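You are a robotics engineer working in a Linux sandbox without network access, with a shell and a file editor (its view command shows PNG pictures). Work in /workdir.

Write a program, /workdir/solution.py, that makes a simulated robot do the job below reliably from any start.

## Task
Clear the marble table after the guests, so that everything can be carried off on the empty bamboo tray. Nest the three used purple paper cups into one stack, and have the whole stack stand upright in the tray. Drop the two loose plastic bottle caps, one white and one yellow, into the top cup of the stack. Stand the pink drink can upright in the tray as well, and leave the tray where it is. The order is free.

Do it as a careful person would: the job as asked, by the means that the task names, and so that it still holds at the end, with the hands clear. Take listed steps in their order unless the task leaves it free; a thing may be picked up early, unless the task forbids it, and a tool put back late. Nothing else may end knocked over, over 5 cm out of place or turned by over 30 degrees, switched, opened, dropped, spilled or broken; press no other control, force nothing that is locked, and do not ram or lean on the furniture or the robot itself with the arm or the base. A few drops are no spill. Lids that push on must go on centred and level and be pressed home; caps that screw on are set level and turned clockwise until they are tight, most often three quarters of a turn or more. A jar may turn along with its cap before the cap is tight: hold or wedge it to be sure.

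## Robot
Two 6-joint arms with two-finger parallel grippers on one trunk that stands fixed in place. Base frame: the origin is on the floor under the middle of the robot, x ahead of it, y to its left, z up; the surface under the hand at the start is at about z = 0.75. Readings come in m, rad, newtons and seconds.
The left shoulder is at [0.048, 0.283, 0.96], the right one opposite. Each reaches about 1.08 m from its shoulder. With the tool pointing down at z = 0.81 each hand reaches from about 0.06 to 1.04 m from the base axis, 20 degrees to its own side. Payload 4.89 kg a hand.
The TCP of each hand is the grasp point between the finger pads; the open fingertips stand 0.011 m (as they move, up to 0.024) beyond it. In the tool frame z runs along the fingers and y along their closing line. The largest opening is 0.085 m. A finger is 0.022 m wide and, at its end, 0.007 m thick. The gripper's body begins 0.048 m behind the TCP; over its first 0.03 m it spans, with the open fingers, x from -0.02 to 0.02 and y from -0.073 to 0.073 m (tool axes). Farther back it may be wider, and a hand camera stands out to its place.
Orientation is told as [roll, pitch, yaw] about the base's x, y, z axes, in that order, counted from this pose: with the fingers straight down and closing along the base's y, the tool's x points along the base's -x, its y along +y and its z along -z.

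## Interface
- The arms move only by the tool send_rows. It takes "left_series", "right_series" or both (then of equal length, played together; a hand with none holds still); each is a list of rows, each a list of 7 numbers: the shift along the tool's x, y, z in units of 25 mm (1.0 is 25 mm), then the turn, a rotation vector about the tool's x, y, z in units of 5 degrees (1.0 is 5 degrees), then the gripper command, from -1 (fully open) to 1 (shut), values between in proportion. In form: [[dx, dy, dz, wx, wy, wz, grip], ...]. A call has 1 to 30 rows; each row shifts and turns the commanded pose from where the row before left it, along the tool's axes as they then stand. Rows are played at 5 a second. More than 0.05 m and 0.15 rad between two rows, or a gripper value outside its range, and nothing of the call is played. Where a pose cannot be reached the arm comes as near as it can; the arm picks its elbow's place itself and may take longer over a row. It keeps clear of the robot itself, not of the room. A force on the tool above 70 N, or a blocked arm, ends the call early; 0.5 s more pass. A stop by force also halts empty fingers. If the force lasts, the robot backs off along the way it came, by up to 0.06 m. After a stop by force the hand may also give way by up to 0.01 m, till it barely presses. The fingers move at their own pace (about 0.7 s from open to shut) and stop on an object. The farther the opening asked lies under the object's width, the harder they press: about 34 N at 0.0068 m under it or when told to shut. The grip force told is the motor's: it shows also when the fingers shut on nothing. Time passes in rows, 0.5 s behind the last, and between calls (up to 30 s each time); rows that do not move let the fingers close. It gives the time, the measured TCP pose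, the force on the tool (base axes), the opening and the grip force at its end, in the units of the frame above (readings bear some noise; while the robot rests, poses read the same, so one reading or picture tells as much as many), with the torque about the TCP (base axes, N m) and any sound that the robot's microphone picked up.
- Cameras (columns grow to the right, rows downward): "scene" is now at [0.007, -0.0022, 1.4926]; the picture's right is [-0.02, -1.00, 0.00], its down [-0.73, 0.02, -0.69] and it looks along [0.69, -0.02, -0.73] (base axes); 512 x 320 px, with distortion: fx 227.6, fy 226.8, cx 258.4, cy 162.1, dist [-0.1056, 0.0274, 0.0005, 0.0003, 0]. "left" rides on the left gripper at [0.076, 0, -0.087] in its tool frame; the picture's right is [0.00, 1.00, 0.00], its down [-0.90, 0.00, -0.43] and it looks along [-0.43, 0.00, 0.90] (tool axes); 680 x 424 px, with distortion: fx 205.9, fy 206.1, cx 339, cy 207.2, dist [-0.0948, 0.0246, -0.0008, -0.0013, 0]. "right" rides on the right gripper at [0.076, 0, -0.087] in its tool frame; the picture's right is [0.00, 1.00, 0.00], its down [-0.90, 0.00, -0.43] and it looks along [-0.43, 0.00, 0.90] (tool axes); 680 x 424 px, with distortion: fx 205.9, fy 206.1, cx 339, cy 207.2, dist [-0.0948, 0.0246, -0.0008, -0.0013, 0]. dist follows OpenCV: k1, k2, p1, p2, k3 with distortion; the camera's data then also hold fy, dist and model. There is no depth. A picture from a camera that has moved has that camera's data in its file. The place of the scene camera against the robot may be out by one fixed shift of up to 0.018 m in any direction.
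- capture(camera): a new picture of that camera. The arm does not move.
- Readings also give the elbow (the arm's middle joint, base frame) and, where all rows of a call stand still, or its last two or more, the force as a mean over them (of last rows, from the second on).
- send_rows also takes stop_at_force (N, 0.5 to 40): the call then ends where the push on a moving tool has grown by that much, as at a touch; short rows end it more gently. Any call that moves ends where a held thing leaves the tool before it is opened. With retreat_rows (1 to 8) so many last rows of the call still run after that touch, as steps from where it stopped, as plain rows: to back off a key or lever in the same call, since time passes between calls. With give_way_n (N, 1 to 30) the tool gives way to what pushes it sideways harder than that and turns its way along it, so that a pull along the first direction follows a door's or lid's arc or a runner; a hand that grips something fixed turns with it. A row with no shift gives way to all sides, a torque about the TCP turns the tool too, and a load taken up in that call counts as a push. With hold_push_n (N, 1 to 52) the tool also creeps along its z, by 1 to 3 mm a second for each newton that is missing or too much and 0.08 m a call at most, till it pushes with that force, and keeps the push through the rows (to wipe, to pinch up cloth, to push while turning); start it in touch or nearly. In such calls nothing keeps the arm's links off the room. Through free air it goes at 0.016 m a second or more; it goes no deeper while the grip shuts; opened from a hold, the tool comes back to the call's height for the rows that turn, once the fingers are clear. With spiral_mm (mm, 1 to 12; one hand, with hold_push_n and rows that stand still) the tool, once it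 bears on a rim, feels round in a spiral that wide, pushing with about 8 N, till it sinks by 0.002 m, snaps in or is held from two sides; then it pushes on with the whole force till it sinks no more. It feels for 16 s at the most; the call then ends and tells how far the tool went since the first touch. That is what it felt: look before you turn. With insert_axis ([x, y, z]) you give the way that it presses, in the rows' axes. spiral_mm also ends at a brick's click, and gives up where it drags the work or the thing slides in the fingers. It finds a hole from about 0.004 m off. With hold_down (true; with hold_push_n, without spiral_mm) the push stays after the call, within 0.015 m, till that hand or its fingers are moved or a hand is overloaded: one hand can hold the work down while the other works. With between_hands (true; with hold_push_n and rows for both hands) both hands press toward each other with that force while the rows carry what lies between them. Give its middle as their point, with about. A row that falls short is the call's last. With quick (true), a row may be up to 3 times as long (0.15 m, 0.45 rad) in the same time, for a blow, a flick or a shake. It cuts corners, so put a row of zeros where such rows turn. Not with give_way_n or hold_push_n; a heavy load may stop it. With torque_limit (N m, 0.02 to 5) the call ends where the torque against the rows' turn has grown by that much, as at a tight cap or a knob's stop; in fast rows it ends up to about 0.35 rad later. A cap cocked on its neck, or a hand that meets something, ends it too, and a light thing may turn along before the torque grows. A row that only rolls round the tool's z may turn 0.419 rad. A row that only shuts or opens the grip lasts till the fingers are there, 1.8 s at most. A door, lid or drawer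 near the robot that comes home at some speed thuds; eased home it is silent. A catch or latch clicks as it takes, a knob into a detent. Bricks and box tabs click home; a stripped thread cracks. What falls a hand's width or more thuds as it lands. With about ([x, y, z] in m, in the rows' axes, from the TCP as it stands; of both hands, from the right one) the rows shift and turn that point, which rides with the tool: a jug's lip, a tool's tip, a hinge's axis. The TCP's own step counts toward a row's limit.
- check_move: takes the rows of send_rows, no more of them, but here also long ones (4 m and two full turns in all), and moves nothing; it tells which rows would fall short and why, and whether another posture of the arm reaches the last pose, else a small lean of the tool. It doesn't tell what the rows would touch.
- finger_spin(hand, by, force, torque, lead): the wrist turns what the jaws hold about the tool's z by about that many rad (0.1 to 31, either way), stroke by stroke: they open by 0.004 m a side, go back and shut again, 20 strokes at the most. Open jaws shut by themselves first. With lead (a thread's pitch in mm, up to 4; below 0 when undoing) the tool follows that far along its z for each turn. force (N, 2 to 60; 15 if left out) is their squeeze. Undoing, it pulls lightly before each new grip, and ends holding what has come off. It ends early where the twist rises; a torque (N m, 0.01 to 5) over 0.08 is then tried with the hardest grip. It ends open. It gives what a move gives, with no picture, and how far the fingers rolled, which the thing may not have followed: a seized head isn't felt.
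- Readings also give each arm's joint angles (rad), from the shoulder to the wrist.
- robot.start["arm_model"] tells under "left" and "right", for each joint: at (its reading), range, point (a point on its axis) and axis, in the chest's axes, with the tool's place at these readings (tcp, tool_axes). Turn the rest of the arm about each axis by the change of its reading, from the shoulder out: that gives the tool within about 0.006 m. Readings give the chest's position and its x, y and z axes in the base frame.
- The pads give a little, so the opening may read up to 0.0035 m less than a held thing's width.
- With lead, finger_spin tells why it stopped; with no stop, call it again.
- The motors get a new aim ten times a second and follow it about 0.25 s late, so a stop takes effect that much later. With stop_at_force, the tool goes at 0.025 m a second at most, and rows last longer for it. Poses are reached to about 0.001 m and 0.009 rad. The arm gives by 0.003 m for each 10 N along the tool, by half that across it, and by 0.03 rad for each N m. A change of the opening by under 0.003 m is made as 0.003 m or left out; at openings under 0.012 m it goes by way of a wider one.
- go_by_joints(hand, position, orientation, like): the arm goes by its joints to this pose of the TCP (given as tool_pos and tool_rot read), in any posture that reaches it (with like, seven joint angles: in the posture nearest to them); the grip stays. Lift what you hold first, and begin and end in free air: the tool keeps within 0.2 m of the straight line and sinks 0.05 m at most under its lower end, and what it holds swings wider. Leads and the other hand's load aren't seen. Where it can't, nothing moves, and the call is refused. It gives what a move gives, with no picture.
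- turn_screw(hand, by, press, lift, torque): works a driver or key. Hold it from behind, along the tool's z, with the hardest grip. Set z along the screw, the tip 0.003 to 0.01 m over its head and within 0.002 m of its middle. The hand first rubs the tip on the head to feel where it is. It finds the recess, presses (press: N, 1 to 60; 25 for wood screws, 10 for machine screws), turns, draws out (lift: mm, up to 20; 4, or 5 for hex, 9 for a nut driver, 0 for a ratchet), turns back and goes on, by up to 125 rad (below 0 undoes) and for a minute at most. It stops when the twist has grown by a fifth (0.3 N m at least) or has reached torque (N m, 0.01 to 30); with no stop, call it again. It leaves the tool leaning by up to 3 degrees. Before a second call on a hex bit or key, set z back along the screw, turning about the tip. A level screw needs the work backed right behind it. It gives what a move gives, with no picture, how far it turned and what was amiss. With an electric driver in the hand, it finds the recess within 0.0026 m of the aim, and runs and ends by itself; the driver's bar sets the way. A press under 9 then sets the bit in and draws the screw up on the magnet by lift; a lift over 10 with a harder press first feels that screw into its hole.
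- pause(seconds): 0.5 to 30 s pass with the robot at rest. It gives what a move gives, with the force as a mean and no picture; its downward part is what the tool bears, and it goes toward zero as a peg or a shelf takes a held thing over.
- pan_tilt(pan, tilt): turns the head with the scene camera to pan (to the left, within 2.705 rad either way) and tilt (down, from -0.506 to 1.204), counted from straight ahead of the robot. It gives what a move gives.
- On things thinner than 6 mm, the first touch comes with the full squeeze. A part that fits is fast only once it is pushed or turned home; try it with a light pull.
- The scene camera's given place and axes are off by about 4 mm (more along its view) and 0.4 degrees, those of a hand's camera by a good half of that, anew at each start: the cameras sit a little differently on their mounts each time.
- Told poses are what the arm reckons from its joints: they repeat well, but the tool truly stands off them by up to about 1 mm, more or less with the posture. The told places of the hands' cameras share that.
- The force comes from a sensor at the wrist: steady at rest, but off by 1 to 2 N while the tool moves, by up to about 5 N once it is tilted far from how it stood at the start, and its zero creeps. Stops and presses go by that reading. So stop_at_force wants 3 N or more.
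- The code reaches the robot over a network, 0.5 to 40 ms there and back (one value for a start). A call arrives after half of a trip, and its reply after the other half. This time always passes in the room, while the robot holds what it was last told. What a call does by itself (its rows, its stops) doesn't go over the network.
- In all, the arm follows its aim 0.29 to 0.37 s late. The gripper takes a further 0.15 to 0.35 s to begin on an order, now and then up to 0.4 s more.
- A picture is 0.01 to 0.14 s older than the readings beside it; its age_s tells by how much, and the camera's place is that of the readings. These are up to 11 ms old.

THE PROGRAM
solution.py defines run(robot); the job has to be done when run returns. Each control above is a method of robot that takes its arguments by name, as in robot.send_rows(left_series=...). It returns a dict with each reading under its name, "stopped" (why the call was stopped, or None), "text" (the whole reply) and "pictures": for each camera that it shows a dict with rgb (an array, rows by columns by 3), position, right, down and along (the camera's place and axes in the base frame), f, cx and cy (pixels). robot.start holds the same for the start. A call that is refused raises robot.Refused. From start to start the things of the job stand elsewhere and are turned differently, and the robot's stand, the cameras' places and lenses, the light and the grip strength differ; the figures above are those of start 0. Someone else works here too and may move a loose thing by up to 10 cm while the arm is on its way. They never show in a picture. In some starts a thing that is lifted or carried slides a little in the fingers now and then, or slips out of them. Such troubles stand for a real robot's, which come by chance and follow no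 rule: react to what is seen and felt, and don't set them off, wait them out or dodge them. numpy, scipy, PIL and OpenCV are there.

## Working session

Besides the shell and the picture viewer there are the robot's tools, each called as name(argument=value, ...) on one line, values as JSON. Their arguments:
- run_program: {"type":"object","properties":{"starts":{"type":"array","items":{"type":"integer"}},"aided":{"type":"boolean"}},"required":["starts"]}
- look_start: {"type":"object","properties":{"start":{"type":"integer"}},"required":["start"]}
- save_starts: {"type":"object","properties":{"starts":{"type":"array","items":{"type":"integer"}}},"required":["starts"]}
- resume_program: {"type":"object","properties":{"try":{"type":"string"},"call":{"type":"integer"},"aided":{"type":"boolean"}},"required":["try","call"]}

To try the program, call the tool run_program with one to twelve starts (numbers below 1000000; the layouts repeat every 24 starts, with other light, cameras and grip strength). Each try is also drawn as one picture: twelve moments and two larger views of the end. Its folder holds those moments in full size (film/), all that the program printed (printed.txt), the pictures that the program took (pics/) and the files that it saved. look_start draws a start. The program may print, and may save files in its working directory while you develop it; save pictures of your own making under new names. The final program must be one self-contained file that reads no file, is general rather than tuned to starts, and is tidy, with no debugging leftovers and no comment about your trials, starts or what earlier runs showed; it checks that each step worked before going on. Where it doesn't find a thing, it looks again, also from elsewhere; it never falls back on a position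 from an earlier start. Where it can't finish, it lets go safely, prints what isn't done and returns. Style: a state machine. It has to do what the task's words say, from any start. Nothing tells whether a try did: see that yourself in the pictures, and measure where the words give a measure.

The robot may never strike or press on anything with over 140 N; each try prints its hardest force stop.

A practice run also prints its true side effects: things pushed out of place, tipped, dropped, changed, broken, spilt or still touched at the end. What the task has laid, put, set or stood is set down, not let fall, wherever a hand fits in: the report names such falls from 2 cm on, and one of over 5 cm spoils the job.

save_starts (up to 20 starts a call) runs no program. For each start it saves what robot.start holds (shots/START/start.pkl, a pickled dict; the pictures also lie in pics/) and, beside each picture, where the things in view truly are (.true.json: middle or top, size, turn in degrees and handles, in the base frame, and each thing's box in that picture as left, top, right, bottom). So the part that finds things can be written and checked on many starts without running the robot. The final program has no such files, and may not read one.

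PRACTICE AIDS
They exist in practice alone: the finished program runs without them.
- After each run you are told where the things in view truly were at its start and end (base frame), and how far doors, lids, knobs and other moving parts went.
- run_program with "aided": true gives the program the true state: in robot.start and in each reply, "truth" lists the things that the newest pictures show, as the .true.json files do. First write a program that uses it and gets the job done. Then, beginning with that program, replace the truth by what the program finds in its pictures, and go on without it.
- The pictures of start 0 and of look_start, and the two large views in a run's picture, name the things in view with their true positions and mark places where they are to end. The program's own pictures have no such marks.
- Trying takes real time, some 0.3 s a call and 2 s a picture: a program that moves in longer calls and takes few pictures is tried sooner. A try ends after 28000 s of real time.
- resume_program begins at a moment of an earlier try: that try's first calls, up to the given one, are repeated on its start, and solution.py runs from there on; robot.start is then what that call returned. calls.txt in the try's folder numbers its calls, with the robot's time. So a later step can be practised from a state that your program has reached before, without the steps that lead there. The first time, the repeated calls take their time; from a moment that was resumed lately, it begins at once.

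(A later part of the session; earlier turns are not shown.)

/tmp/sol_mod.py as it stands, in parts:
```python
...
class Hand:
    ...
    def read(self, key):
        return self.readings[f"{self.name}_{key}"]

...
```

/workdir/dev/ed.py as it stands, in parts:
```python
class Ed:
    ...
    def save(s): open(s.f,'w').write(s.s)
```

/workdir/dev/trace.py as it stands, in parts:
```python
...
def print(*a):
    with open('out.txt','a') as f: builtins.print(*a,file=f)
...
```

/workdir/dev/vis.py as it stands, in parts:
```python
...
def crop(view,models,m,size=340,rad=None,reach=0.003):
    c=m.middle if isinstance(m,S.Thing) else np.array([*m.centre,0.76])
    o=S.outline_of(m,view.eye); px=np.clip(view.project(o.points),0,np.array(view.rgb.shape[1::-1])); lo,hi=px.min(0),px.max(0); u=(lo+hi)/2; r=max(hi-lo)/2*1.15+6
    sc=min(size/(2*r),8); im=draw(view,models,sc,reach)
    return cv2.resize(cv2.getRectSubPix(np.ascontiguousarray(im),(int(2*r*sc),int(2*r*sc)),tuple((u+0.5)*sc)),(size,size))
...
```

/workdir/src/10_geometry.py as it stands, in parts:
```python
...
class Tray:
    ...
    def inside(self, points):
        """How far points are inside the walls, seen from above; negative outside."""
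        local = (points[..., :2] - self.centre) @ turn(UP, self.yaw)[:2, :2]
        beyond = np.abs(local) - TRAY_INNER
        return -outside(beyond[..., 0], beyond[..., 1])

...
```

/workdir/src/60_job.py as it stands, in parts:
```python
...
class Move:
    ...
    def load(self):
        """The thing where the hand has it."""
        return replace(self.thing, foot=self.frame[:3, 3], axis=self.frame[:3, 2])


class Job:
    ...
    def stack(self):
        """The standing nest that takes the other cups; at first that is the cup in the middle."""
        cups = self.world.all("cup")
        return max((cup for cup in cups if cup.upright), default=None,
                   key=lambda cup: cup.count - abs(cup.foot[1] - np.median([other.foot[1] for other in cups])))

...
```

run_program(starts=[100,101,102,103,104,105,106,107,108,109,110,111])

```text
start 100: the program ran to its end; ended at 290 s after 215 calls; force stops 0; side effects: none; picture: runs/020_start100/film.png
truly, at the start (base frame, m): used paper cup middle [0.617, 0.22, 0.827], turned -125.0 degrees; used paper cup middle [0.688, -0.289, 0.827], turned -110.0 degrees; cup far top [0.617, 0.22, 0.759], turned -125.0 degrees; used paper cup middle [0.605, -0.103, 0.827], turned 140.0 degrees; bamboo tray top [0.988, 0.044, 0.756], turned 24.0 degrees; lid middle [0.497, -0.25, 0.757], turned -90.0 degrees; cup right top [0.688, -0.289, 0.759], turned -110.0 degrees; lid middle [0.517, 0.19, 0.757], turned -90.0 degrees; drink can middle [0.551, 0.523, 0.807], turned 77.0 degrees
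truly, at the end (base frame, m): used paper cup middle [0.94, -0.011, 0.864], turned -109.0 degrees; cup near top [0.94, -0.011, 0.765], turned 155.0 degrees; used paper cup middle [0.94, -0.011, 0.847], turned -61.0 degrees; cup far top [0.94, -0.011, 0.796], turned -109.0 degrees; used paper cup middle [0.94, -0.011, 0.833], turned 155.0 degrees; bamboo tray top [0.988, 0.044, 0.756], turned 24.0 degrees; cup right top [0.94, -0.011, 0.778], turned -61.0 degrees; drink can middle [0.985, 0.075, 0.813], turned -12.0 degrees
Done.

start 101: the program ran to its end; ended at 279 s after 211 calls; force stops 0; side effects: none; picture: runs/020_start101/film.png
truly, at the start (base frame, m): used paper cup middle [0.563, 0.113, 0.827], turned 166.0 degrees; used paper cup middle [0.536, -0.239, 0.827], turned 31.0 degrees; cup far top [0.563, 0.113, 0.759], turned 166.0 degrees; used paper cup middle [0.621, -0.069, 0.827], turned -59.0 degrees; bamboo tray top [1.006, -0.048, 0.756], turned 128.0 degrees; lid middle [0.44, -0.313, 0.757], turned -90.0 degrees; cup right top [0.536, -0.239, 0.759], turned 31.0 degrees; lid middle [0.46, 0.127, 0.757], turned -90.0 degrees; drink can middle [0.597, 0.328, 0.807], turned 81.0 degrees
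truly, at the end (base frame, m): used paper cup middle [1.015, -0.117, 0.85], turned 179.0 degrees; cup near top [1.015, -0.117, 0.765], turned -60.0 degrees; used paper cup middle [1.015, -0.117, 0.864], turned 17.0 degrees; cup far top [1.015, -0.117, 0.782], turned 179.0 degrees; used paper cup middle [1.015, -0.117, 0.833], turned -60.0 degrees; bamboo tray top [1.006, -0.048, 0.756], turned 128.0 degrees; cup right top [1.015, -0.117, 0.795], turned 17.0 degrees; drink can middle [0.936, -0.009, 0.813], turned 21.0 degrees
Done.

start 102: the program ran to its end; ended at 279 s after 210 calls; force stops 0; side effects: none; picture: runs/020_start102/film.png
truly, at the start (base frame, m): used paper cup middle [0.713, 0.123, 0.827], turned 19.0 degrees; cup near top [0.69, -0.088, 0.759], turned 174.0 degrees; used paper cup middle [0.656, -0.311, 0.827], turned 70.0 degrees; cup far top [0.713, 0.123, 0.759], turned 19.0 degrees; used paper cup middle [0.69, -0.088, 0.827], turned 174.0 degrees; bamboo tray top [1.008, -0.031, 0.756], turned 139.0 degrees; lid middle [0.515, -0.35, 0.757], turned -90.0 degrees; cup right top [0.656, -0.311, 0.759], turned 70.0 degrees; lid middle [0.535, 0.09, 0.757], turned -90.0 degrees; drink can middle [0.745, 0.29, 0.807], turned -30.0 degrees
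truly, at the end (base frame, m): used paper cup middle [1.008, -0.076, 0.847], turned 44.0 degrees; cup near top [1.008, -0.076, 0.765], turned -172.0 degrees; used paper cup middle [1.008, -0.076, 0.86], turned 135.0 degrees; cup far top [1.008, -0.076, 0.778], turned 44.0 degrees; used paper cup middle [1.008, -0.076, 0.833], turned -172.0 degrees; bamboo tray top [1.008, -0.031, 0.756], turned 139.0 degrees; cup right top [1.008, -0.076, 0.792], turned 135.0 degrees; drink can middle [0.966, 0.03, 0.813], turned -60.0 degrees
Done.

start 103: the program ran to its end; ended at 280 s after 210 calls; force stops 0; side effects: none; picture: runs/020_start103/film.png
truly, at the start (base frame, m): used paper cup middle [0.724, 0.023, 0.827], turned -59.0 degrees; cup near top [0.673, -0.124, 0.759], turned -126.0 degrees; used paper cup middle [0.67, -0.33, 0.827], turned 15.0 degrees; cup far top [0.724, 0.023, 0.759], turned -59.0 degrees; used paper cup middle [0.673, -0.124, 0.827], turned -126.0 degrees; bamboo tray top [0.842, 0.23, 0.756], turned 179.0 degrees; lid middle [0.54, -0.338, 0.757], turned -90.0 degrees; cup right top [0.67, -0.33, 0.759], turned 15.0 degrees; lid middle [0.56, 0.102, 0.757], turned -90.0 degrees; drink can middle [0.611, 0.205, 0.807], turned 76.0 degrees
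truly, at the end (base frame, m): used paper cup middle [0.77, 0.2, 0.85], turned -40.0 degrees; cup near top [0.77, 0.2, 0.765], turned -126.0 degrees; used paper cup middle [0.77, 0.2, 0.866], turned 65.0 degrees; cup far top [0.77, 0.2, 0.781], turned -40.0 degrees; used paper cup middle [0.77, 0.2, 0.833], turned -126.0 degrees; bamboo tray top [0.842, 0.23, 0.756], turned 179.0 degrees; cup right top [0.77, 0.2, 0.798], turned 65.0 degrees; drink can middle [0.851, 0.259, 0.813], turned 61.0 degrees
Done.

start 104: the program ran to its end; ended at 298 s after 212 calls; force stops 0; side effects: none; picture: runs/020_start104/film.png
truly, at the start (base frame, m): used paper cup middle [0.77, 0.3, 0.827], turned -161.0 degrees; cup near top [0.77, 0.055, 0.759], turned -31.0 degrees; used paper cup middle [0.643, -0.101, 0.827], turned -62.0 degrees; cup far top [0.77, 0.3, 0.759], turned -161.0 degrees; used paper cup middle [0.77, 0.055, 0.827], turned -31.0 degrees; bamboo tray top [1.05, 0.118, 0.756], turned -149.0 degrees; lid middle [0.551, -0.25, 0.757], turned -90.0 degrees; cup right top [0.643, -0.101, 0.759], turned -62.0 degrees; lid middle [0.571, 0.19, 0.757], turned -90.0 degrees; drink can middle [0.564, 0.464, 0.807], turned 91.0 degrees
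truly, at the end (base frame, m): used paper cup middle [0.992, 0.071, 0.847], turned 148.0 degrees; cup near top [0.992, 0.071, 0.765], turned -32.0 degrees; used paper cup middle [0.992, 0.071, 0.86], turned -105.0 degrees; cup far top [0.992, 0.071, 0.778], turned 148.0 degrees; used paper cup middle [0.992, 0.071, 0.833], turned -32.0 degrees; bamboo tray top [1.05, 0.118, 0.756], turned -149.0 degrees; cup right top [0.992, 0.071, 0.792], turned -105.0 degrees; drink can middle [1.049, 0.154, 0.813], turned 16.0 degrees
Done.

start 105: the program ran to its end; ended at 283 s after 213 calls; force stops 0; side effects: none; picture: runs/020_start105/film.png
truly, at the start (base frame, m): used paper cup middle [0.778, 0.092, 0.827], turned -41.0 degrees; used paper cup middle [0.727, -0.319, 0.827], turned -48.0 degrees; cup far top [0.778, 0.092, 0.759], turned -41.0 degrees; used paper cup middle [0.641, -0.074, 0.827], turned 115.0 degrees; bamboo tray top [1.015, 0.037, 0.756], turned -84.0 degrees; lid middle [0.59, -0.352, 0.757], turned -90.0 degrees; cup right top [0.727, -0.319, 0.759], turned -48.0 degrees; lid middle [0.61, 0.088, 0.757], turned -90.0 degrees; drink can middle [0.651, 0.289, 0.807], turned 43.0 degrees
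truly, at the end (base frame, m): used paper cup middle [0.989, -0.037, 0.85], turned -43.0 degrees; cup near top [0.989, -0.037, 0.765], turned 115.0 degrees; used paper cup middle [0.989, -0.037, 0.866], turned -21.0 degrees; cup far top [0.989, -0.037, 0.782], turned -43.0 degrees; used paper cup middle [0.989, -0.037, 0.833], turned 115.0 degrees; bamboo tray top [1.015, 0.037, 0.756], turned -84.0 degrees; cup right top [0.989, -0.037, 0.798], turned -21.0 degrees; drink can middle [0.978, 0.103, 0.813], turned 28.0 degrees
Done.

start 106: the program ran to its end; ended at 283 s after 218 calls; force stops 0; side effects: none; picture: runs/020_start106/film.png
truly, at the start (base frame, m): used paper cup middle [0.727, 0.418, 0.827], turned 28.0 degrees; cup near top [0.644, 0.042, 0.759], turned -32.0 degrees; used paper cup middle [0.667, -0.182, 0.827], turned 64.0 degrees; cup far top [0.727, 0.418, 0.759], turned 28.0 degrees; used paper cup middle [0.644, 0.042, 0.827], turned -32.0 degrees; bamboo tray top [0.887, 0.187, 0.756], turned -20.0 degrees; lid middle [0.54, -0.221, 0.757], turned -90.0 degrees; cup right top [0.667, -0.182, 0.759], turned 64.0 degrees; lid middle [0.56, 0.219, 0.757], turned -90.0 degrees; drink can middle [0.605, 0.379, 0.807], turned -104.0 degrees
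truly, at the end (base frame, m): used paper cup middle [0.886, 0.15, 0.847], turned -3.0 degrees; cup near top [0.886, 0.15, 0.765], turned -3.0 degrees; used paper cup middle [0.886, 0.15, 0.861], turned 88.0 degrees; cup far top [0.886, 0.15, 0.778], turned -3.0 degrees; used paper cup middle [0.886, 0.15, 0.833], turned -3.0 degrees; bamboo tray top [0.887, 0.187, 0.756], turned -20.0 degrees; cup right top [0.886, 0.15, 0.793], turned 88.0 degrees; drink can middle [0.828, 0.237, 0.813], turned -134.0 degrees
Done.

start 107: the program ran to its end; ended at 278 s after 218 calls; force stops 0; side effects: none; picture: runs/020_start107/film.png
truly, at the start (base frame, m): used paper cup middle [0.736, 0.03, 0.827], turned 114.0 degrees; cup near top [0.761, -0.139, 0.759], turned -114.0 degrees; used paper cup middle [0.803, -0.334, 0.827], turned 31.0 degrees; cup far top [0.736, 0.03, 0.759], turned 114.0 degrees; used paper cup middle [0.761, -0.139, 0.827], turned -114.0 degrees; bamboo tray top [1.014, 0.259, 0.756], turned 159.0 degrees; lid middle [0.675, -0.3, 0.757], turned -90.0 degrees; cup right top [0.803, -0.334, 0.759], turned 31.0 degrees; lid middle [0.695, 0.14, 0.757], turned -90.0 degrees; drink can middle [0.775, 0.332, 0.807], turned 99.0 degrees
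truly, at the end (base frame, m): used paper cup middle [0.956, 0.311, 0.847], turned -171.0 degrees; cup near top [0.956, 0.311, 0.765], turned -99.0 degrees; used paper cup middle [0.956, 0.311, 0.86], turned 81.0 degrees; cup far top [0.956, 0.311, 0.778], turned -171.0 degrees; used paper cup middle [0.956, 0.311, 0.833], turned -99.0 degrees; bamboo tray top [1.014, 0.259, 0.756], turned 159.0 degrees; cup right top [0.956, 0.311, 0.791], turned 81.0 degrees; drink can middle [1.007, 0.231, 0.813], turned 85.0 degrees
Done.

start 108: the program ran to its end; ended at 279 s after 209 calls; force stops 0; side effects: none; picture: runs/020_start108/film.png
truly, at the start (base frame, m): used paper cup middle [0.632, 0.106, 0.827], turned 106.0 degrees; cup near top [0.694, -0.131, 0.759], turned -19.0 degrees; used paper cup middle [0.668, -0.32, 0.827], turned -102.0 degrees; cup far top [0.632, 0.106, 0.759], turned 106.0 degrees; used paper cup middle [0.694, -0.131, 0.827], turned -19.0 degrees; bamboo tray top [0.927, 0.197, 0.756], turned -151.0 degrees; lid middle [0.514, -0.35, 0.757], turned -90.0 degrees; cup right top [0.668, -0.32, 0.759], turned -102.0 degrees; lid middle [0.534, 0.09, 0.757], turned -90.0 degrees; drink can middle [0.624, 0.411, 0.807], turned -51.0 degrees
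truly, at the end (base frame, m): used paper cup middle [0.878, 0.137, 0.851], turned 152.0 degrees; cup near top [0.878, 0.137, 0.765], turned -3.0 degrees; used paper cup middle [0.878, 0.137, 0.868], turned -41.0 degrees; cup far top [0.878, 0.137, 0.783], turned 152.0 degrees; used paper cup middle [0.878, 0.137, 0.833], turned -3.0 degrees; bamboo tray top [0.927, 0.197, 0.756], turned -151.0 degrees; cup right top [0.878, 0.137, 0.8], turned -41.0 degrees; drink can middle [0.918, 0.227, 0.813], turned -95.0 degrees
Done.

start 109: the program ran to its end; ended at 284 s after 209 calls; force stops 0; side effects: none; picture: runs/020_start109/film.png
truly, at the start (base frame, m): used paper cup middle [0.708, 0.17, 0.827], turned -120.0 degrees; used paper cup middle [0.606, -0.153, 0.827], turned 26.0 degrees; cup far top [0.708, 0.17, 0.759], turned -120.0 degrees; used paper cup middle [0.594, 0.007, 0.827], turned -97.0 degrees; bamboo tray top [0.902, 0.189, 0.756], turned 81.0 degrees; lid middle [0.504, -0.3, 0.757], turned -90.0 degrees; cup right top [0.606, -0.153, 0.759], turned 26.0 degrees; lid middle [0.524, 0.14, 0.757], turned -90.0 degrees; drink can middle [0.593, 0.467, 0.807], turned 139.0 degrees
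truly, at the end (base frame, m): used paper cup middle [0.863, 0.144, 0.85], turned -102.0 degrees; cup near top [0.863, 0.144, 0.765], turned -80.0 degrees; used paper cup middle [0.863, 0.144, 0.863], turned 43.0 degrees; cup far top [0.863, 0.144, 0.781], turned -102.0 degrees; used paper cup middle [0.863, 0.144, 0.833], turned -80.0 degrees; bamboo tray top [0.902, 0.189, 0.756], turned 81.0 degrees; cup right top [0.863, 0.144, 0.795], turned 43.0 degrees; drink can middle [0.88, 0.263, 0.813], turned 94.0 degrees
Done.

start 110: the program ran to its end; ended at 294 s after 225 calls; force stops 0; side effects: none; picture: runs/020_start110/film.png
truly, at the start (base frame, m): used paper cup middle [0.723, 0.261, 0.827], turned 44.0 degrees; cup near top [0.725, -0.138, 0.759], turned 159.0 degrees; used paper cup middle [0.574, -0.265, 0.827], turned -23.0 degrees; cup far top [0.723, 0.261, 0.759], turned 44.0 degrees; used paper cup middle [0.725, -0.138, 0.827], turned 159.0 degrees; bamboo tray top [1.014, 0.028, 0.756], turned -74.0 degrees; lid middle [0.54, -0.384, 0.757], turned -90.0 degrees; cup right top [0.574, -0.265, 0.759], turned -23.0 degrees; lid middle [0.56, 0.056, 0.757], turned -90.0 degrees; drink can middle [0.573, 0.216, 0.807], turned 168.0 degrees
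truly, at the end (base frame, m): used paper cup middle [1.003, -0.049, 0.851], turned -45.0 degrees; cup near top [1.003, -0.049, 0.765], turned 159.0 degrees; used paper cup middle [1.003, -0.049, 0.864], turned -63.0 degrees; cup far top [1.003, -0.049, 0.782], turned -45.0 degrees; used paper cup middle [1.003, -0.049, 0.833], turned 159.0 degrees; bamboo tray top [1.014, 0.028, 0.756], turned -74.0 degrees; cup right top [1.003, -0.049, 0.796], turned -63.0 degrees; drink can middle [0.965, 0.085, 0.813], turned 123.0 degrees
Setback: the cup is not where it was
Done.

start 111: the program ran to its end; ended at 290 s after 223 calls; force stops 0; side effects: none; picture: runs/020_start111/film.png
truly, at the start (base frame, m): used paper cup middle [0.65, -0.013, 0.827], turned 89.0 degrees; cup near top [0.785, -0.113, 0.759], turned 98.0 degrees; used paper cup middle [0.742, -0.287, 0.827], turned 94.0 degrees; cup far top [0.65, -0.013, 0.759], turned 89.0 degrees; used paper cup middle [0.785, -0.113, 0.827], turned 98.0 degrees; bamboo tray top [1.045, 0.122, 0.756], turned -120.0 degrees; lid middle [0.59, -0.346, 0.757], turned -90.0 degrees; cup right top [0.742, -0.287, 0.759], turned 94.0 degrees; lid middle [0.61, 0.094, 0.757], turned -90.0 degrees; drink can middle [0.751, 0.259, 0.807], turned 73.0 degrees
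truly, at the end (base frame, m): used paper cup middle [1.052, 0.196, 0.847], turned 75.0 degrees; cup near top [1.052, 0.196, 0.765], turned 112.0 degrees; used paper cup middle [1.052, 0.196, 0.86], turned 75.0 degrees; cup far top [1.052, 0.196, 0.779], turned 75.0 degrees; used paper cup middle [1.052, 0.196, 0.833], turned 112.0 degrees; bamboo tray top [1.045, 0.122, 0.756], turned -120.0 degrees; cup right top [1.052, 0.196, 0.792], turned 75.0 degrees; drink can middle [0.984, 0.076, 0.813], turned 43.0 degrees
Setback: the cup is not where it was
Done.
```

View /workdir/runs/020_start100/film.png

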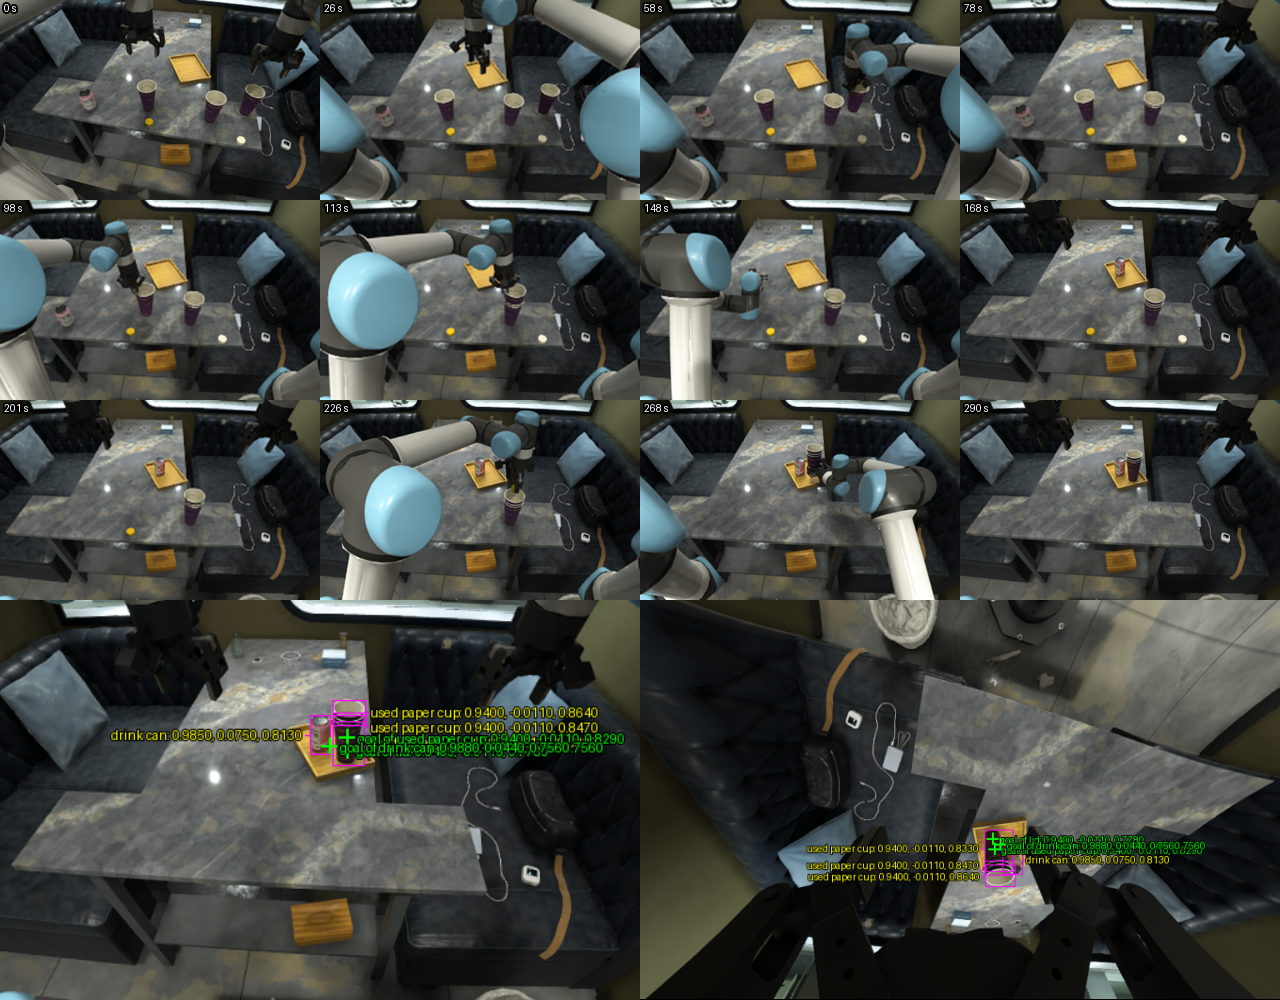

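```bash
cd /workdir && ls runs/020_start100 runs/020_start100/film && ls runs/020_start100/pics | tail -12 && cat runs/020_start100/printed.txt && tail -30 runs/020_start100/calls.txt | cut -c1-160; cat runs/020_start100/pics/$(ls runs/020_start100/pics | grep json | tail -1) | head -50
```

```text
runs/020_start100:
calls.txt
film
film.png
pics
printed.txt
solution.py

runs/020_start100/film:
00_0s.png
01_26s.png
02_58s.png
03_78s.png
04_98s.png
05_113s.png
06_148s.png
07_168s.png
08_201s.png
09_226s.png
10_268s.png
11_290s.png
235_left.json
235_left.png
236_right.json
236_right.png
237_scene.json
237_scene.png
238_left.json
238_left.png
239_right.json
239_right.png
240_scene.json
240_scene.png
Done.
186 257.0 s send_rows
187 258.5 s send_rows
188 260.1 s send_rows
189 260.2 s capture
190 261.7 s send_rows
191 261.7 s capture
192 264.6 s send_rows
193 264.6 s capture
194 264.8 s capture
195 264.8 s capture
196 264.9 s capture
197 267.7 s send_rows
198 267.7 s capture
199 267.9 s capture
200 268.0 s capture
201 268.0 s capture
202 272.9 s send_rows
203 273.0 s capture
204 274.4 s send_rows
205 276.3 s send_rows
206 280.0 s send_rows
207 284.2 s go_by_joints
208 286.1 s send_rows
209 288.9 s send_rows
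210 288.9 s capture
211 289.0 s capture
212 289.0 s capture
213 289.4 s capture
214 289.5 s capture
215 289.5 s capture
{"position": [0.0079, 0.0048, 1.494], "right": [0.051, -0.9987, 0.0], "down": [-0.7169, -0.0366, -0.6962], "along": [0.6953, 0.0355, -0.7178], "f": 294.3, "cx": 258.4, "cy": 162.1, "fy": 293.2, "dist": [-0.1056, 0.0274, 0.0005, 0.0003, 0], "model": "radial", "age_s": 0.041}
```

```bash
cd /workdir && cat > dev/inside.py <<'EOF'
import sys,glob,json,numpy as np,cv2
from PIL import Image,ImageDraw
# the looks straight down into the stack (camera ~0.2 m over its top), two per try
tiles=[]
for d in sorted(glob.glob('runs/%s_start*'%sys.argv[1])):
    found=[]
    for f in sorted(glob.glob(d+'/pics/*.json')):
        if 'scene' in f or 'true' in f: continue
        c=json.load(open(f)); p=np.array(c['position']); a=np.array(c['along'])
        if 1.11<p[2]<1.20 and a[2]<-0.88:
            R=np.stack([c['right'],c['down'],c['along']],-1)
            l=np.array([0,0,-1.0])@R; x,y=l[:2]/l[2]; r2=x*x+y*y; g=1+r2*(c['dist'][0]+r2*c['dist'][1])
            u,v=c['cx']+c['f']*x*g,c['cy']+c['fy']*y*g
            im=Image.open(f[:-5]+'.png').convert('RGB').crop((int(u-60),int(v-60),int(u+60),int(v+60)))
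            arr=np.asarray(im,float); rim=arr.reshape(-1,3).max(0)
            ring=[arr[int(60+r*np.sin(t)),int(60+r*np.cos(t))].mean() for t in np.linspace(0,6.28,24) for r in [c['f']*0.044/(p[2]-0.94)*0.97] if r<59]
            found.append((f,im,np.percentile(ring,20) if ring else 0))
    found=sorted(sorted(found,key=lambda e:-e[2])[:2],key=lambda e:e[0])
    for f,im,s in found:
        im=Image.fromarray((255*(np.asarray(im)/255.)**0.6).astype(np.uint8)).resize((200,200),Image.BICUBIC)
        ImageDraw.Draw(im).text((2,2),d.split('start')[1]+' '+f.split('/')[-1][:-5],fill=(0,255,0)); tiles.append(im)
W=6; H=(len(tiles)+W-1)//W
S=Image.new('RGB',(200*W,200*H))
for i,t in enumerate(tiles): S.paste(t,(200*(i%W),200*(i//W)))
S.save('v/a.png'); print(len(tiles))
EOF
python dev/inside.py 020
```

```text
24
```

View /workdir/v/a.png

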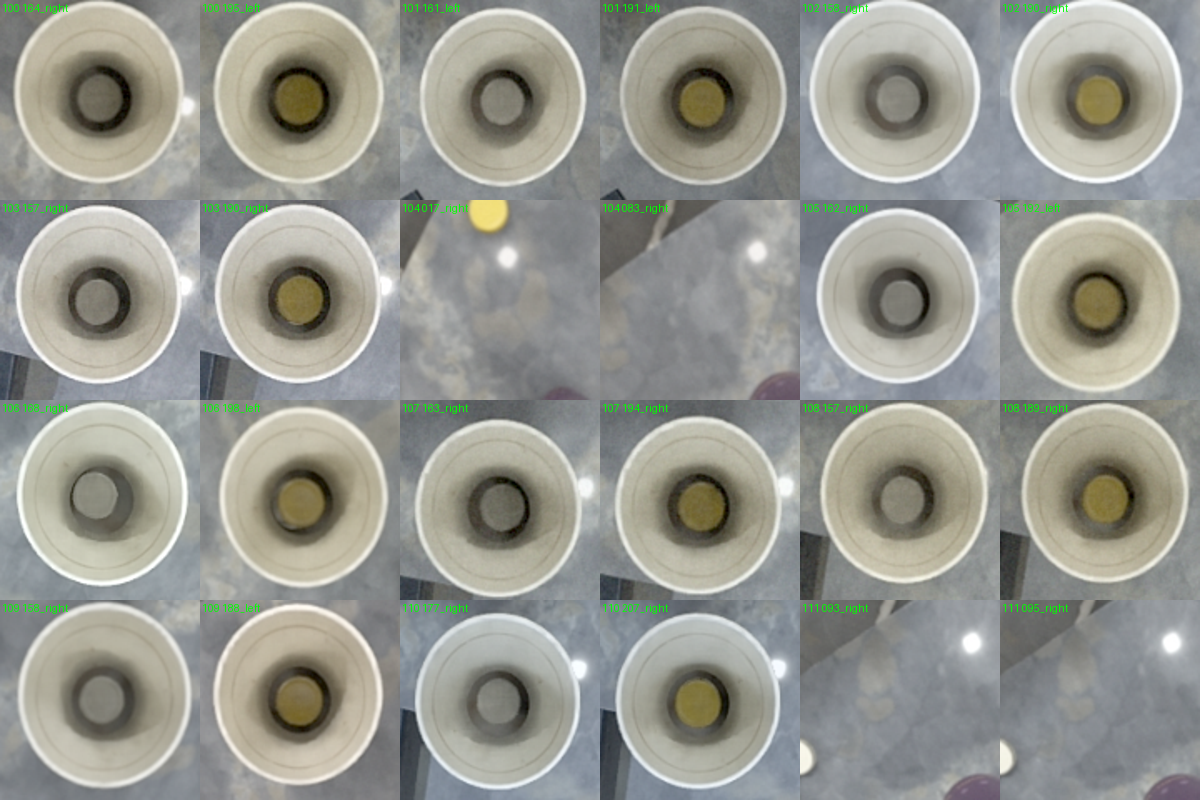

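```bash
cd /workdir && sed -i 's/a\[2\]<-0.88/a[2]<-0.75/' dev/inside.py && python - <<'EOF'
s=open('/workdir/dev/inside.py').read()
s=s.replace("for d in sorted(glob.glob('runs/%s_start*'%sys.argv[1])):","for d in sorted(d for a in sys.argv[1:] for d in glob.glob('runs/%s*'%a)):")
open('/workdir/dev/inside.py','w').write(s)
EOF
python dev/inside.py 020_start104 020_start111
```

```text
4
```

View /workdir/v/a.png

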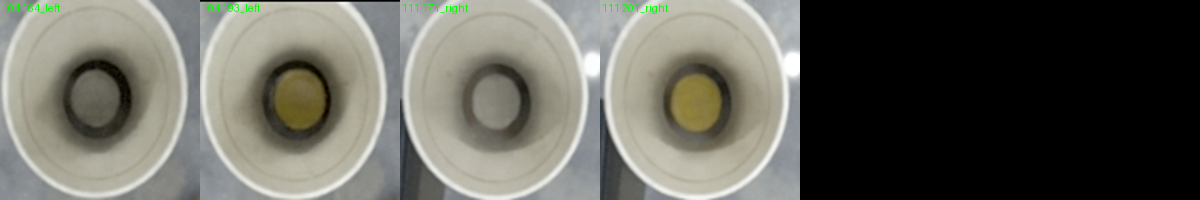

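run_program(starts=[1112,1113,1114,1115,1116,1117,1118,1119,1120,1121,1122,1123])

```text
start 1112: the program ran to its end; ended at 294 s after 222 calls; force stops 0; side effects: none; picture: runs/021_start1112/film.png
truly, at the start (base frame, m): used paper cup middle [0.77, 0.3, 0.827], turned -161.0 degrees; cup near top [0.77, 0.055, 0.759], turned -31.0 degrees; used paper cup middle [0.643, -0.101, 0.827], turned -62.0 degrees; cup far top [0.77, 0.3, 0.759], turned -161.0 degrees; used paper cup middle [0.77, 0.055, 0.827], turned -31.0 degrees; bamboo tray top [1.05, 0.118, 0.756], turned -149.0 degrees; lid middle [0.551, -0.25, 0.757], turned -90.0 degrees; cup right top [0.643, -0.101, 0.759], turned -62.0 degrees; lid middle [0.571, 0.19, 0.757], turned -90.0 degrees; drink can middle [0.564, 0.464, 0.807], turned 91.0 degrees
truly, at the end (base frame, m): used paper cup middle [0.986, 0.092, 0.847], turned 180.0 degrees; cup near top [0.986, 0.092, 0.765], turned 0.0 degrees; used paper cup middle [0.986, 0.092, 0.865], turned -64.0 degrees; cup far top [0.986, 0.092, 0.778], turned 180.0 degrees; used paper cup middle [0.986, 0.092, 0.833], turned 0.0 degrees; bamboo tray top [1.05, 0.118, 0.756], turned -149.0 degrees; cup right top [0.986, 0.092, 0.796], turned -64.0 degrees; drink can middle [1.049, 0.153, 0.813], turned 16.0 degrees
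Setback: the cup is not where it was
Done.

start 1113: the program ran to its end; ended at 274 s after 208 calls; force stops 0; side effects: none; picture: runs/021_start1113/film.png
truly, at the start (base frame, m): used paper cup middle [0.778, 0.092, 0.827], turned -41.0 degrees; cup near top [0.641, -0.074, 0.759], turned 115.0 degrees; used paper cup middle [0.727, -0.319, 0.827], turned -48.0 degrees; cup far top [0.778, 0.092, 0.759], turned -41.0 degrees; used paper cup middle [0.641, -0.074, 0.827], turned 115.0 degrees; bamboo tray top [1.015, 0.037, 0.756], turned -84.0 degrees; lid middle [0.59, -0.352, 0.757], turned -90.0 degrees; cup right top [0.727, -0.319, 0.759], turned -48.0 degrees; lid middle [0.61, 0.088, 0.757], turned -90.0 degrees; drink can middle [0.651, 0.289, 0.807], turned 43.0 degrees
truly, at the end (base frame, m): used paper cup middle [0.99, -0.037, 0.847], turned -46.0 degrees; cup near top [0.99, -0.037, 0.765], turned 115.0 degrees; used paper cup middle [0.99, -0.037, 0.865], turned -18.0 degrees; cup far top [0.99, -0.037, 0.778], turned -46.0 degrees; used paper cup middle [0.99, -0.037, 0.833], turned 115.0 degrees; bamboo tray top [1.015, 0.037, 0.756], turned -84.0 degrees; cup right top [0.989, -0.037, 0.796], turned -18.0 degrees; drink can middle [0.977, 0.102, 0.813], turned 29.0 degrees
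Done.

start 1114: the program ran to its end; ended at 274 s after 210 calls; force stops 0; side effects: none; picture: runs/021_start1114/film.png
truly, at the start (base frame, m): used paper cup middle [0.727, 0.418, 0.827], turned 29.0 degrees; used paper cup middle [0.667, -0.182, 0.827], turned 64.0 degrees; cup far top [0.727, 0.418, 0.759], turned 29.0 degrees; used paper cup middle [0.644, 0.042, 0.827], turned -32.0 degrees; bamboo tray top [0.887, 0.187, 0.756], turned -20.0 degrees; lid middle [0.54, -0.221, 0.757], turned -90.0 degrees; cup right top [0.667, -0.182, 0.759], turned 64.0 degrees; lid middle [0.56, 0.219, 0.757], turned -90.0 degrees; drink can middle [0.605, 0.379, 0.807], turned -103.0 degrees
truly, at the end (base frame, m): used paper cup middle [0.886, 0.155, 0.847], turned -2.0 degrees; cup near top [0.886, 0.155, 0.765], turned -2.0 degrees; used paper cup middle [0.886, 0.155, 0.86], turned 88.0 degrees; cup far top [0.886, 0.155, 0.778], turned -2.0 degrees; used paper cup middle [0.886, 0.155, 0.833], turned -2.0 degrees; bamboo tray top [0.887, 0.187, 0.756], turned -20.0 degrees; cup right top [0.886, 0.155, 0.791], turned 88.0 degrees; drink can middle [0.829, 0.239, 0.813], turned -134.0 degrees
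Done.

start 1115: the program ran to its end; ended at 288 s after 213 calls; force stops 0; side effects: none; picture: runs/021_start1115/film.png
truly, at the start (base frame, m): used paper cup middle [0.736, 0.03, 0.827], turned 114.0 degrees; cup near top [0.761, -0.139, 0.759], turned -114.0 degrees; used paper cup middle [0.803, -0.334, 0.827], turned 31.0 degrees; cup far top [0.736, 0.03, 0.759], turned 114.0 degrees; used paper cup middle [0.761, -0.139, 0.827], turned -114.0 degrees; bamboo tray top [1.014, 0.259, 0.756], turned 159.0 degrees; lid middle [0.675, -0.3, 0.757], turned -90.0 degrees; cup right top [0.803, -0.334, 0.759], turned 31.0 degrees; lid middle [0.695, 0.14, 0.757], turned -90.0 degrees; drink can middle [0.775, 0.332, 0.807], turned 99.0 degrees
truly, at the end (base frame, m): used paper cup middle [0.956, 0.311, 0.847], turned -169.0 degrees; cup near top [0.956, 0.311, 0.765], turned -97.0 degrees; used paper cup middle [0.956, 0.312, 0.864], turned 77.0 degrees; cup far top [0.956, 0.311, 0.778], turned -169.0 degrees; used paper cup middle [0.956, 0.311, 0.833], turned -97.0 degrees; bamboo tray top [1.014, 0.259, 0.756], turned 159.0 degrees; cup right top [0.956, 0.312, 0.796], turned 77.0 degrees; drink can middle [1.001, 0.23, 0.813], turned 84.0 degrees
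Done.

start 1116: the program ran to its end; ended at 294 s after 225 calls; force stops 0; side effects: none; picture: runs/021_start1116/film.png
truly, at the start (base frame, m): used paper cup middle [0.632, 0.106, 0.827], turned 106.0 degrees; cup near top [0.694, -0.131, 0.759], turned -19.0 degrees; used paper cup middle [0.668, -0.32, 0.827], turned -102.0 degrees; cup far top [0.632, 0.106, 0.759], turned 106.0 degrees; used paper cup middle [0.694, -0.131, 0.827], turned -19.0 degrees; bamboo tray top [0.927, 0.197, 0.756], turned -151.0 degrees; lid middle [0.514, -0.35, 0.757], turned -90.0 degrees; cup right top [0.668, -0.32, 0.759], turned -102.0 degrees; lid middle [0.534, 0.09, 0.757], turned -90.0 degrees; drink can middle [0.624, 0.411, 0.807], turned -51.0 degrees
truly, at the end (base frame, m): used paper cup middle [0.881, 0.136, 0.847], turned 140.0 degrees; cup near top [0.881, 0.136, 0.765], turned -4.0 degrees; used paper cup middle [0.881, 0.136, 0.86], turned -22.0 degrees; cup far top [0.881, 0.136, 0.778], turned 140.0 degrees; used paper cup middle [0.881, 0.136, 0.833], turned -4.0 degrees; bamboo tray top [0.927, 0.197, 0.756], turned -151.0 degrees; cup right top [0.881, 0.136, 0.792], turned -22.0 degrees; drink can middle [0.922, 0.227, 0.813], turned -96.0 degrees
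Setback: the cup is not where it was
Done.

start 1117: the program ran to its end; ended at 270 s after 209 calls; force stops 0; side effects: none; picture: runs/021_start1117/film.png
truly, at the start (base frame, m): used paper cup middle [0.708, 0.17, 0.827], turned -120.0 degrees; used paper cup middle [0.606, -0.153, 0.827], turned 26.0 degrees; cup far top [0.708, 0.17, 0.759], turned -120.0 degrees; used paper cup middle [0.594, 0.007, 0.827], turned -97.0 degrees; bamboo tray top [0.902, 0.189, 0.756], turned 81.0 degrees; lid middle [0.504, -0.3, 0.757], turned -90.0 degrees; cup right top [0.606, -0.153, 0.759], turned 26.0 degrees; lid middle [0.524, 0.14, 0.757], turned -90.0 degrees; drink can middle [0.593, 0.467, 0.807], turned 139.0 degrees
truly, at the end (base frame, m): used paper cup middle [0.864, 0.144, 0.847], turned -100.0 degrees; cup near top [0.864, 0.144, 0.765], turned -82.0 degrees; used paper cup middle [0.864, 0.144, 0.86], turned 44.0 degrees; cup far top [0.864, 0.144, 0.778], turned -100.0 degrees; used paper cup middle [0.864, 0.144, 0.833], turned -82.0 degrees; bamboo tray top [0.902, 0.189, 0.756], turned 81.0 degrees; cup right top [0.864, 0.144, 0.792], turned 44.0 degrees; drink can middle [0.878, 0.263, 0.813], turned 95.0 degrees
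Done.

start 1118: the program ran to its end; ended at 286 s after 227 calls; force stops 0; side effects: none; picture: runs/021_start1118/film.png
truly, at the start (base frame, m): used paper cup middle [0.723, 0.261, 0.827], turned 44.0 degrees; cup near top [0.725, -0.138, 0.759], turned 159.0 degrees; used paper cup middle [0.574, -0.265, 0.827], turned -23.0 degrees; cup far top [0.723, 0.261, 0.759], turned 44.0 degrees; used paper cup middle [0.725, -0.138, 0.827], turned 159.0 degrees; bamboo tray top [1.014, 0.028, 0.756], turned -74.0 degrees; lid middle [0.54, -0.384, 0.757], turned -90.0 degrees; cup right top [0.574, -0.265, 0.759], turned -23.0 degrees; lid middle [0.56, 0.056, 0.757], turned -90.0 degrees; drink can middle [0.573, 0.216, 0.807], turned 168.0 degrees
truly, at the end (base frame, m): used paper cup middle [1.002, -0.049, 0.847], turned 87.0 degrees; cup near top [1.002, -0.049, 0.765], turned 159.0 degrees; used paper cup middle [1.002, -0.049, 0.86], turned -57.0 degrees; cup far top [1.002, -0.049, 0.778], turned 87.0 degrees; used paper cup middle [1.002, -0.049, 0.833], turned 159.0 degrees; bamboo tray top [1.014, 0.028, 0.756], turned -74.0 degrees; cup right top [1.002, -0.049, 0.792], turned -57.0 degrees; drink can middle [0.966, 0.086, 0.813], turned 122.0 degrees
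Setback: the cup is not where it was
Done.

start 1119: the program ran to its end; ended at 278 s after 211 calls; force stops 0; side effects: none; picture: runs/021_start1119/film.png
truly, at the start (base frame, m): used paper cup middle [0.65, -0.013, 0.827], turned 89.0 degrees; cup near top [0.785, -0.113, 0.759], turned 98.0 degrees; used paper cup middle [0.742, -0.287, 0.827], turned 94.0 degrees; cup far top [0.65, -0.013, 0.759], turned 89.0 degrees; used paper cup middle [0.785, -0.113, 0.827], turned 98.0 degrees; bamboo tray top [1.045, 0.122, 0.756], turned -120.0 degrees; lid middle [0.59, -0.346, 0.757], turned -90.0 degrees; cup right top [0.742, -0.287, 0.759], turned 94.0 degrees; lid middle [0.61, 0.094, 0.757], turned -90.0 degrees; drink can middle [0.751, 0.259, 0.807], turned 73.0 degrees
truly, at the end (base frame, m): used paper cup middle [1.046, 0.187, 0.847], turned 77.0 degrees; cup near top [1.046, 0.187, 0.765], turned 113.0 degrees; used paper cup middle [1.046, 0.187, 0.864], turned 154.0 degrees; cup far top [1.046, 0.187, 0.778], turned 77.0 degrees; used paper cup middle [1.046, 0.187, 0.833], turned 113.0 degrees; bamboo tray top [1.045, 0.122, 0.756], turned -120.0 degrees; cup right top [1.046, 0.187, 0.795], turned 154.0 degrees; drink can middle [0.983, 0.075, 0.813], turned 48.0 degrees
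Done.

start 1120: the program ran to its end; ended at 404 s after 342 calls; force stops 0; side effects: none; picture: runs/021_start1120/film.png
truly, at the start (base frame, m): used paper cup middle [0.643, 0.185, 0.827], turned -130.0 degrees; used paper cup middle [0.683, -0.23, 0.827], turned 52.0 degrees; cup far top [0.643, 0.185, 0.759], turned -130.0 degrees; used paper cup middle [0.57, -0.053, 0.827], turned -137.0 degrees; bamboo tray top [1.05, 0.208, 0.756], turned -95.0 degrees; lid middle [0.494, -0.25, 0.757], turned -90.0 degrees; cup right top [0.683, -0.23, 0.759], turned 52.0 degrees; lid middle [0.514, 0.19, 0.757], turned -90.0 degrees; drink can middle [0.645, 0.43, 0.807], turned -83.0 degrees
truly, at the end (base frame, m): used paper cup middle [1.02, 0.149, 0.864], turned 178.0 degrees; cup near top [1.02, 0.149, 0.765], turned -122.0 degrees; used paper cup middle [1.02, 0.149, 0.847], turned 76.0 degrees; cup far top [1.02, 0.149, 0.795], turned 178.0 degrees; used paper cup middle [1.02, 0.149, 0.833], turned -122.0 degrees; bamboo tray top [1.05, 0.208, 0.756], turned -95.0 degrees; cup right top [1.02, 0.149, 0.778], turned 76.0 degrees; drink can middle [1.028, 0.277, 0.813], turned -129.0 degrees
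Setback: the left arm stopped: stopped in row 8 (left hand): the held thing left the tool; the commanded pose is now the measured one
Setback: the left arm stopped: stopped in row 12 (left hand): the held thing left the tool; the commanded pose is now the measured one
Done.

start 1121: the program ran to its end; ended at 273 s after 211 calls; force stops 0; side effects: none; picture: runs/021_start1121/film.png
truly, at the start (base frame, m): used paper cup middle [0.655, 0.171, 0.827], turned -36.0 degrees; cup near top [0.607, -0.067, 0.759], turned -123.0 degrees; used paper cup middle [0.593, -0.225, 0.827], turned -20.0 degrees; cup far top [0.655, 0.171, 0.759], turned -36.0 degrees; used paper cup middle [0.607, -0.067, 0.827], turned -123.0 degrees; bamboo tray top [0.967, 0.053, 0.756], turned -180.0 degrees; lid middle [0.486, -0.3, 0.757], turned -90.0 degrees; cup right top [0.593, -0.225, 0.759], turned -20.0 degrees; lid middle [0.506, 0.14, 0.757], turned -90.0 degrees; drink can middle [0.553, 0.318, 0.807], turned 88.0 degrees
truly, at the end (base frame, m): used paper cup middle [0.896, 0.019, 0.847], turned -49.0 degrees; cup near top [0.896, 0.019, 0.765], turned -139.0 degrees; used paper cup middle [0.897, 0.019, 0.86], turned -31.0 degrees; cup far top [0.897, 0.019, 0.778], turned -49.0 degrees; used paper cup middle [0.896, 0.019, 0.833], turned -139.0 degrees; bamboo tray top [0.967, 0.053, 0.756], turned -180.0 degrees; cup right top [0.897, 0.019, 0.792], turned -31.0 degrees; drink can middle [0.973, 0.083, 0.813], turned 13.0 degrees
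Done.

start 1122: the program ran to its end; ended at 298 s after 231 calls; force stops 0; side effects: none; picture: runs/021_start1122/film.png
truly, at the start (base frame, m): used paper cup middle [0.608, 0.236, 0.827], turned 146.0 degrees; used paper cup middle [0.723, -0.342, 0.827], turned 102.0 degrees; cup far top [0.608, 0.236, 0.759], turned 146.0 degrees; used paper cup middle [0.597, -0.017, 0.827], turned 93.0 degrees; bamboo tray top [1.008, 0.223, 0.756], turned 36.0 degrees; lid middle [0.59, -0.317, 0.757], turned -90.0 degrees; cup right top [0.723, -0.342, 0.759], turned 102.0 degrees; lid middle [0.61, 0.123, 0.757], turned -90.0 degrees; drink can middle [0.562, 0.47, 0.807], turned 116.0 degrees
truly, at the end (base frame, m): used paper cup middle [0.962, 0.157, 0.847], turned -154.0 degrees; cup near top [0.962, 0.157, 0.765], turned 152.0 degrees; used paper cup middle [0.962, 0.157, 0.86], turned -154.0 degrees; cup far top [0.962, 0.157, 0.778], turned -154.0 degrees; used paper cup middle [0.962, 0.157, 0.833], turned 152.0 degrees; bamboo tray top [1.008, 0.223, 0.756], turned 36.0 degrees; cup right top [0.962, 0.157, 0.792], turned -154.0 degrees; drink can middle [0.995, 0.252, 0.813], turned 42.0 degrees
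Setback: the cup is not where it was
Done.

start 1123: the program ran to its end; ended at 288 s after 212 calls; force stops 0; side effects: none; picture: runs/021_start1123/film.png
truly, at the start (base frame, m): used paper cup middle [0.772, 0.256, 0.827], turned -58.0 degrees; cup near top [0.724, -0.1, 0.759], turned -1.0 degrees; used paper cup middle [0.701, -0.3, 0.827], turned 150.0 degrees; cup far top [0.772, 0.256, 0.759], turned -58.0 degrees; used paper cup middle [0.724, -0.1, 0.827], turned -1.0 degrees; bamboo tray top [1.056, -0.007, 0.756], turned 38.0 degrees; lid middle [0.59, -0.36, 0.757], turned -90.0 degrees; cup right top [0.701, -0.3, 0.759], turned 150.0 degrees; lid middle [0.61, 0.08, 0.757], turned -90.0 degrees; drink can middle [0.711, 0.037, 0.807], turned 17.0 degrees
truly, at the end (base frame, m): used paper cup middle [1.02, -0.075, 0.847], turned -41.0 degrees; cup near top [1.02, -0.075, 0.765], turned 13.0 degrees; used paper cup middle [1.02, -0.075, 0.86], turned -149.0 degrees; cup far top [1.02, -0.075, 0.778], turned -41.0 degrees; used paper cup middle [1.02, -0.075, 0.833], turned 13.0 degrees; bamboo tray top [1.056, -0.007, 0.756], turned 38.0 degrees; cup right top [1.02, -0.075, 0.792], turned -149.0 degrees; drink can middle [1.034, 0.018, 0.813], turned 2.0 degrees
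Done.
```

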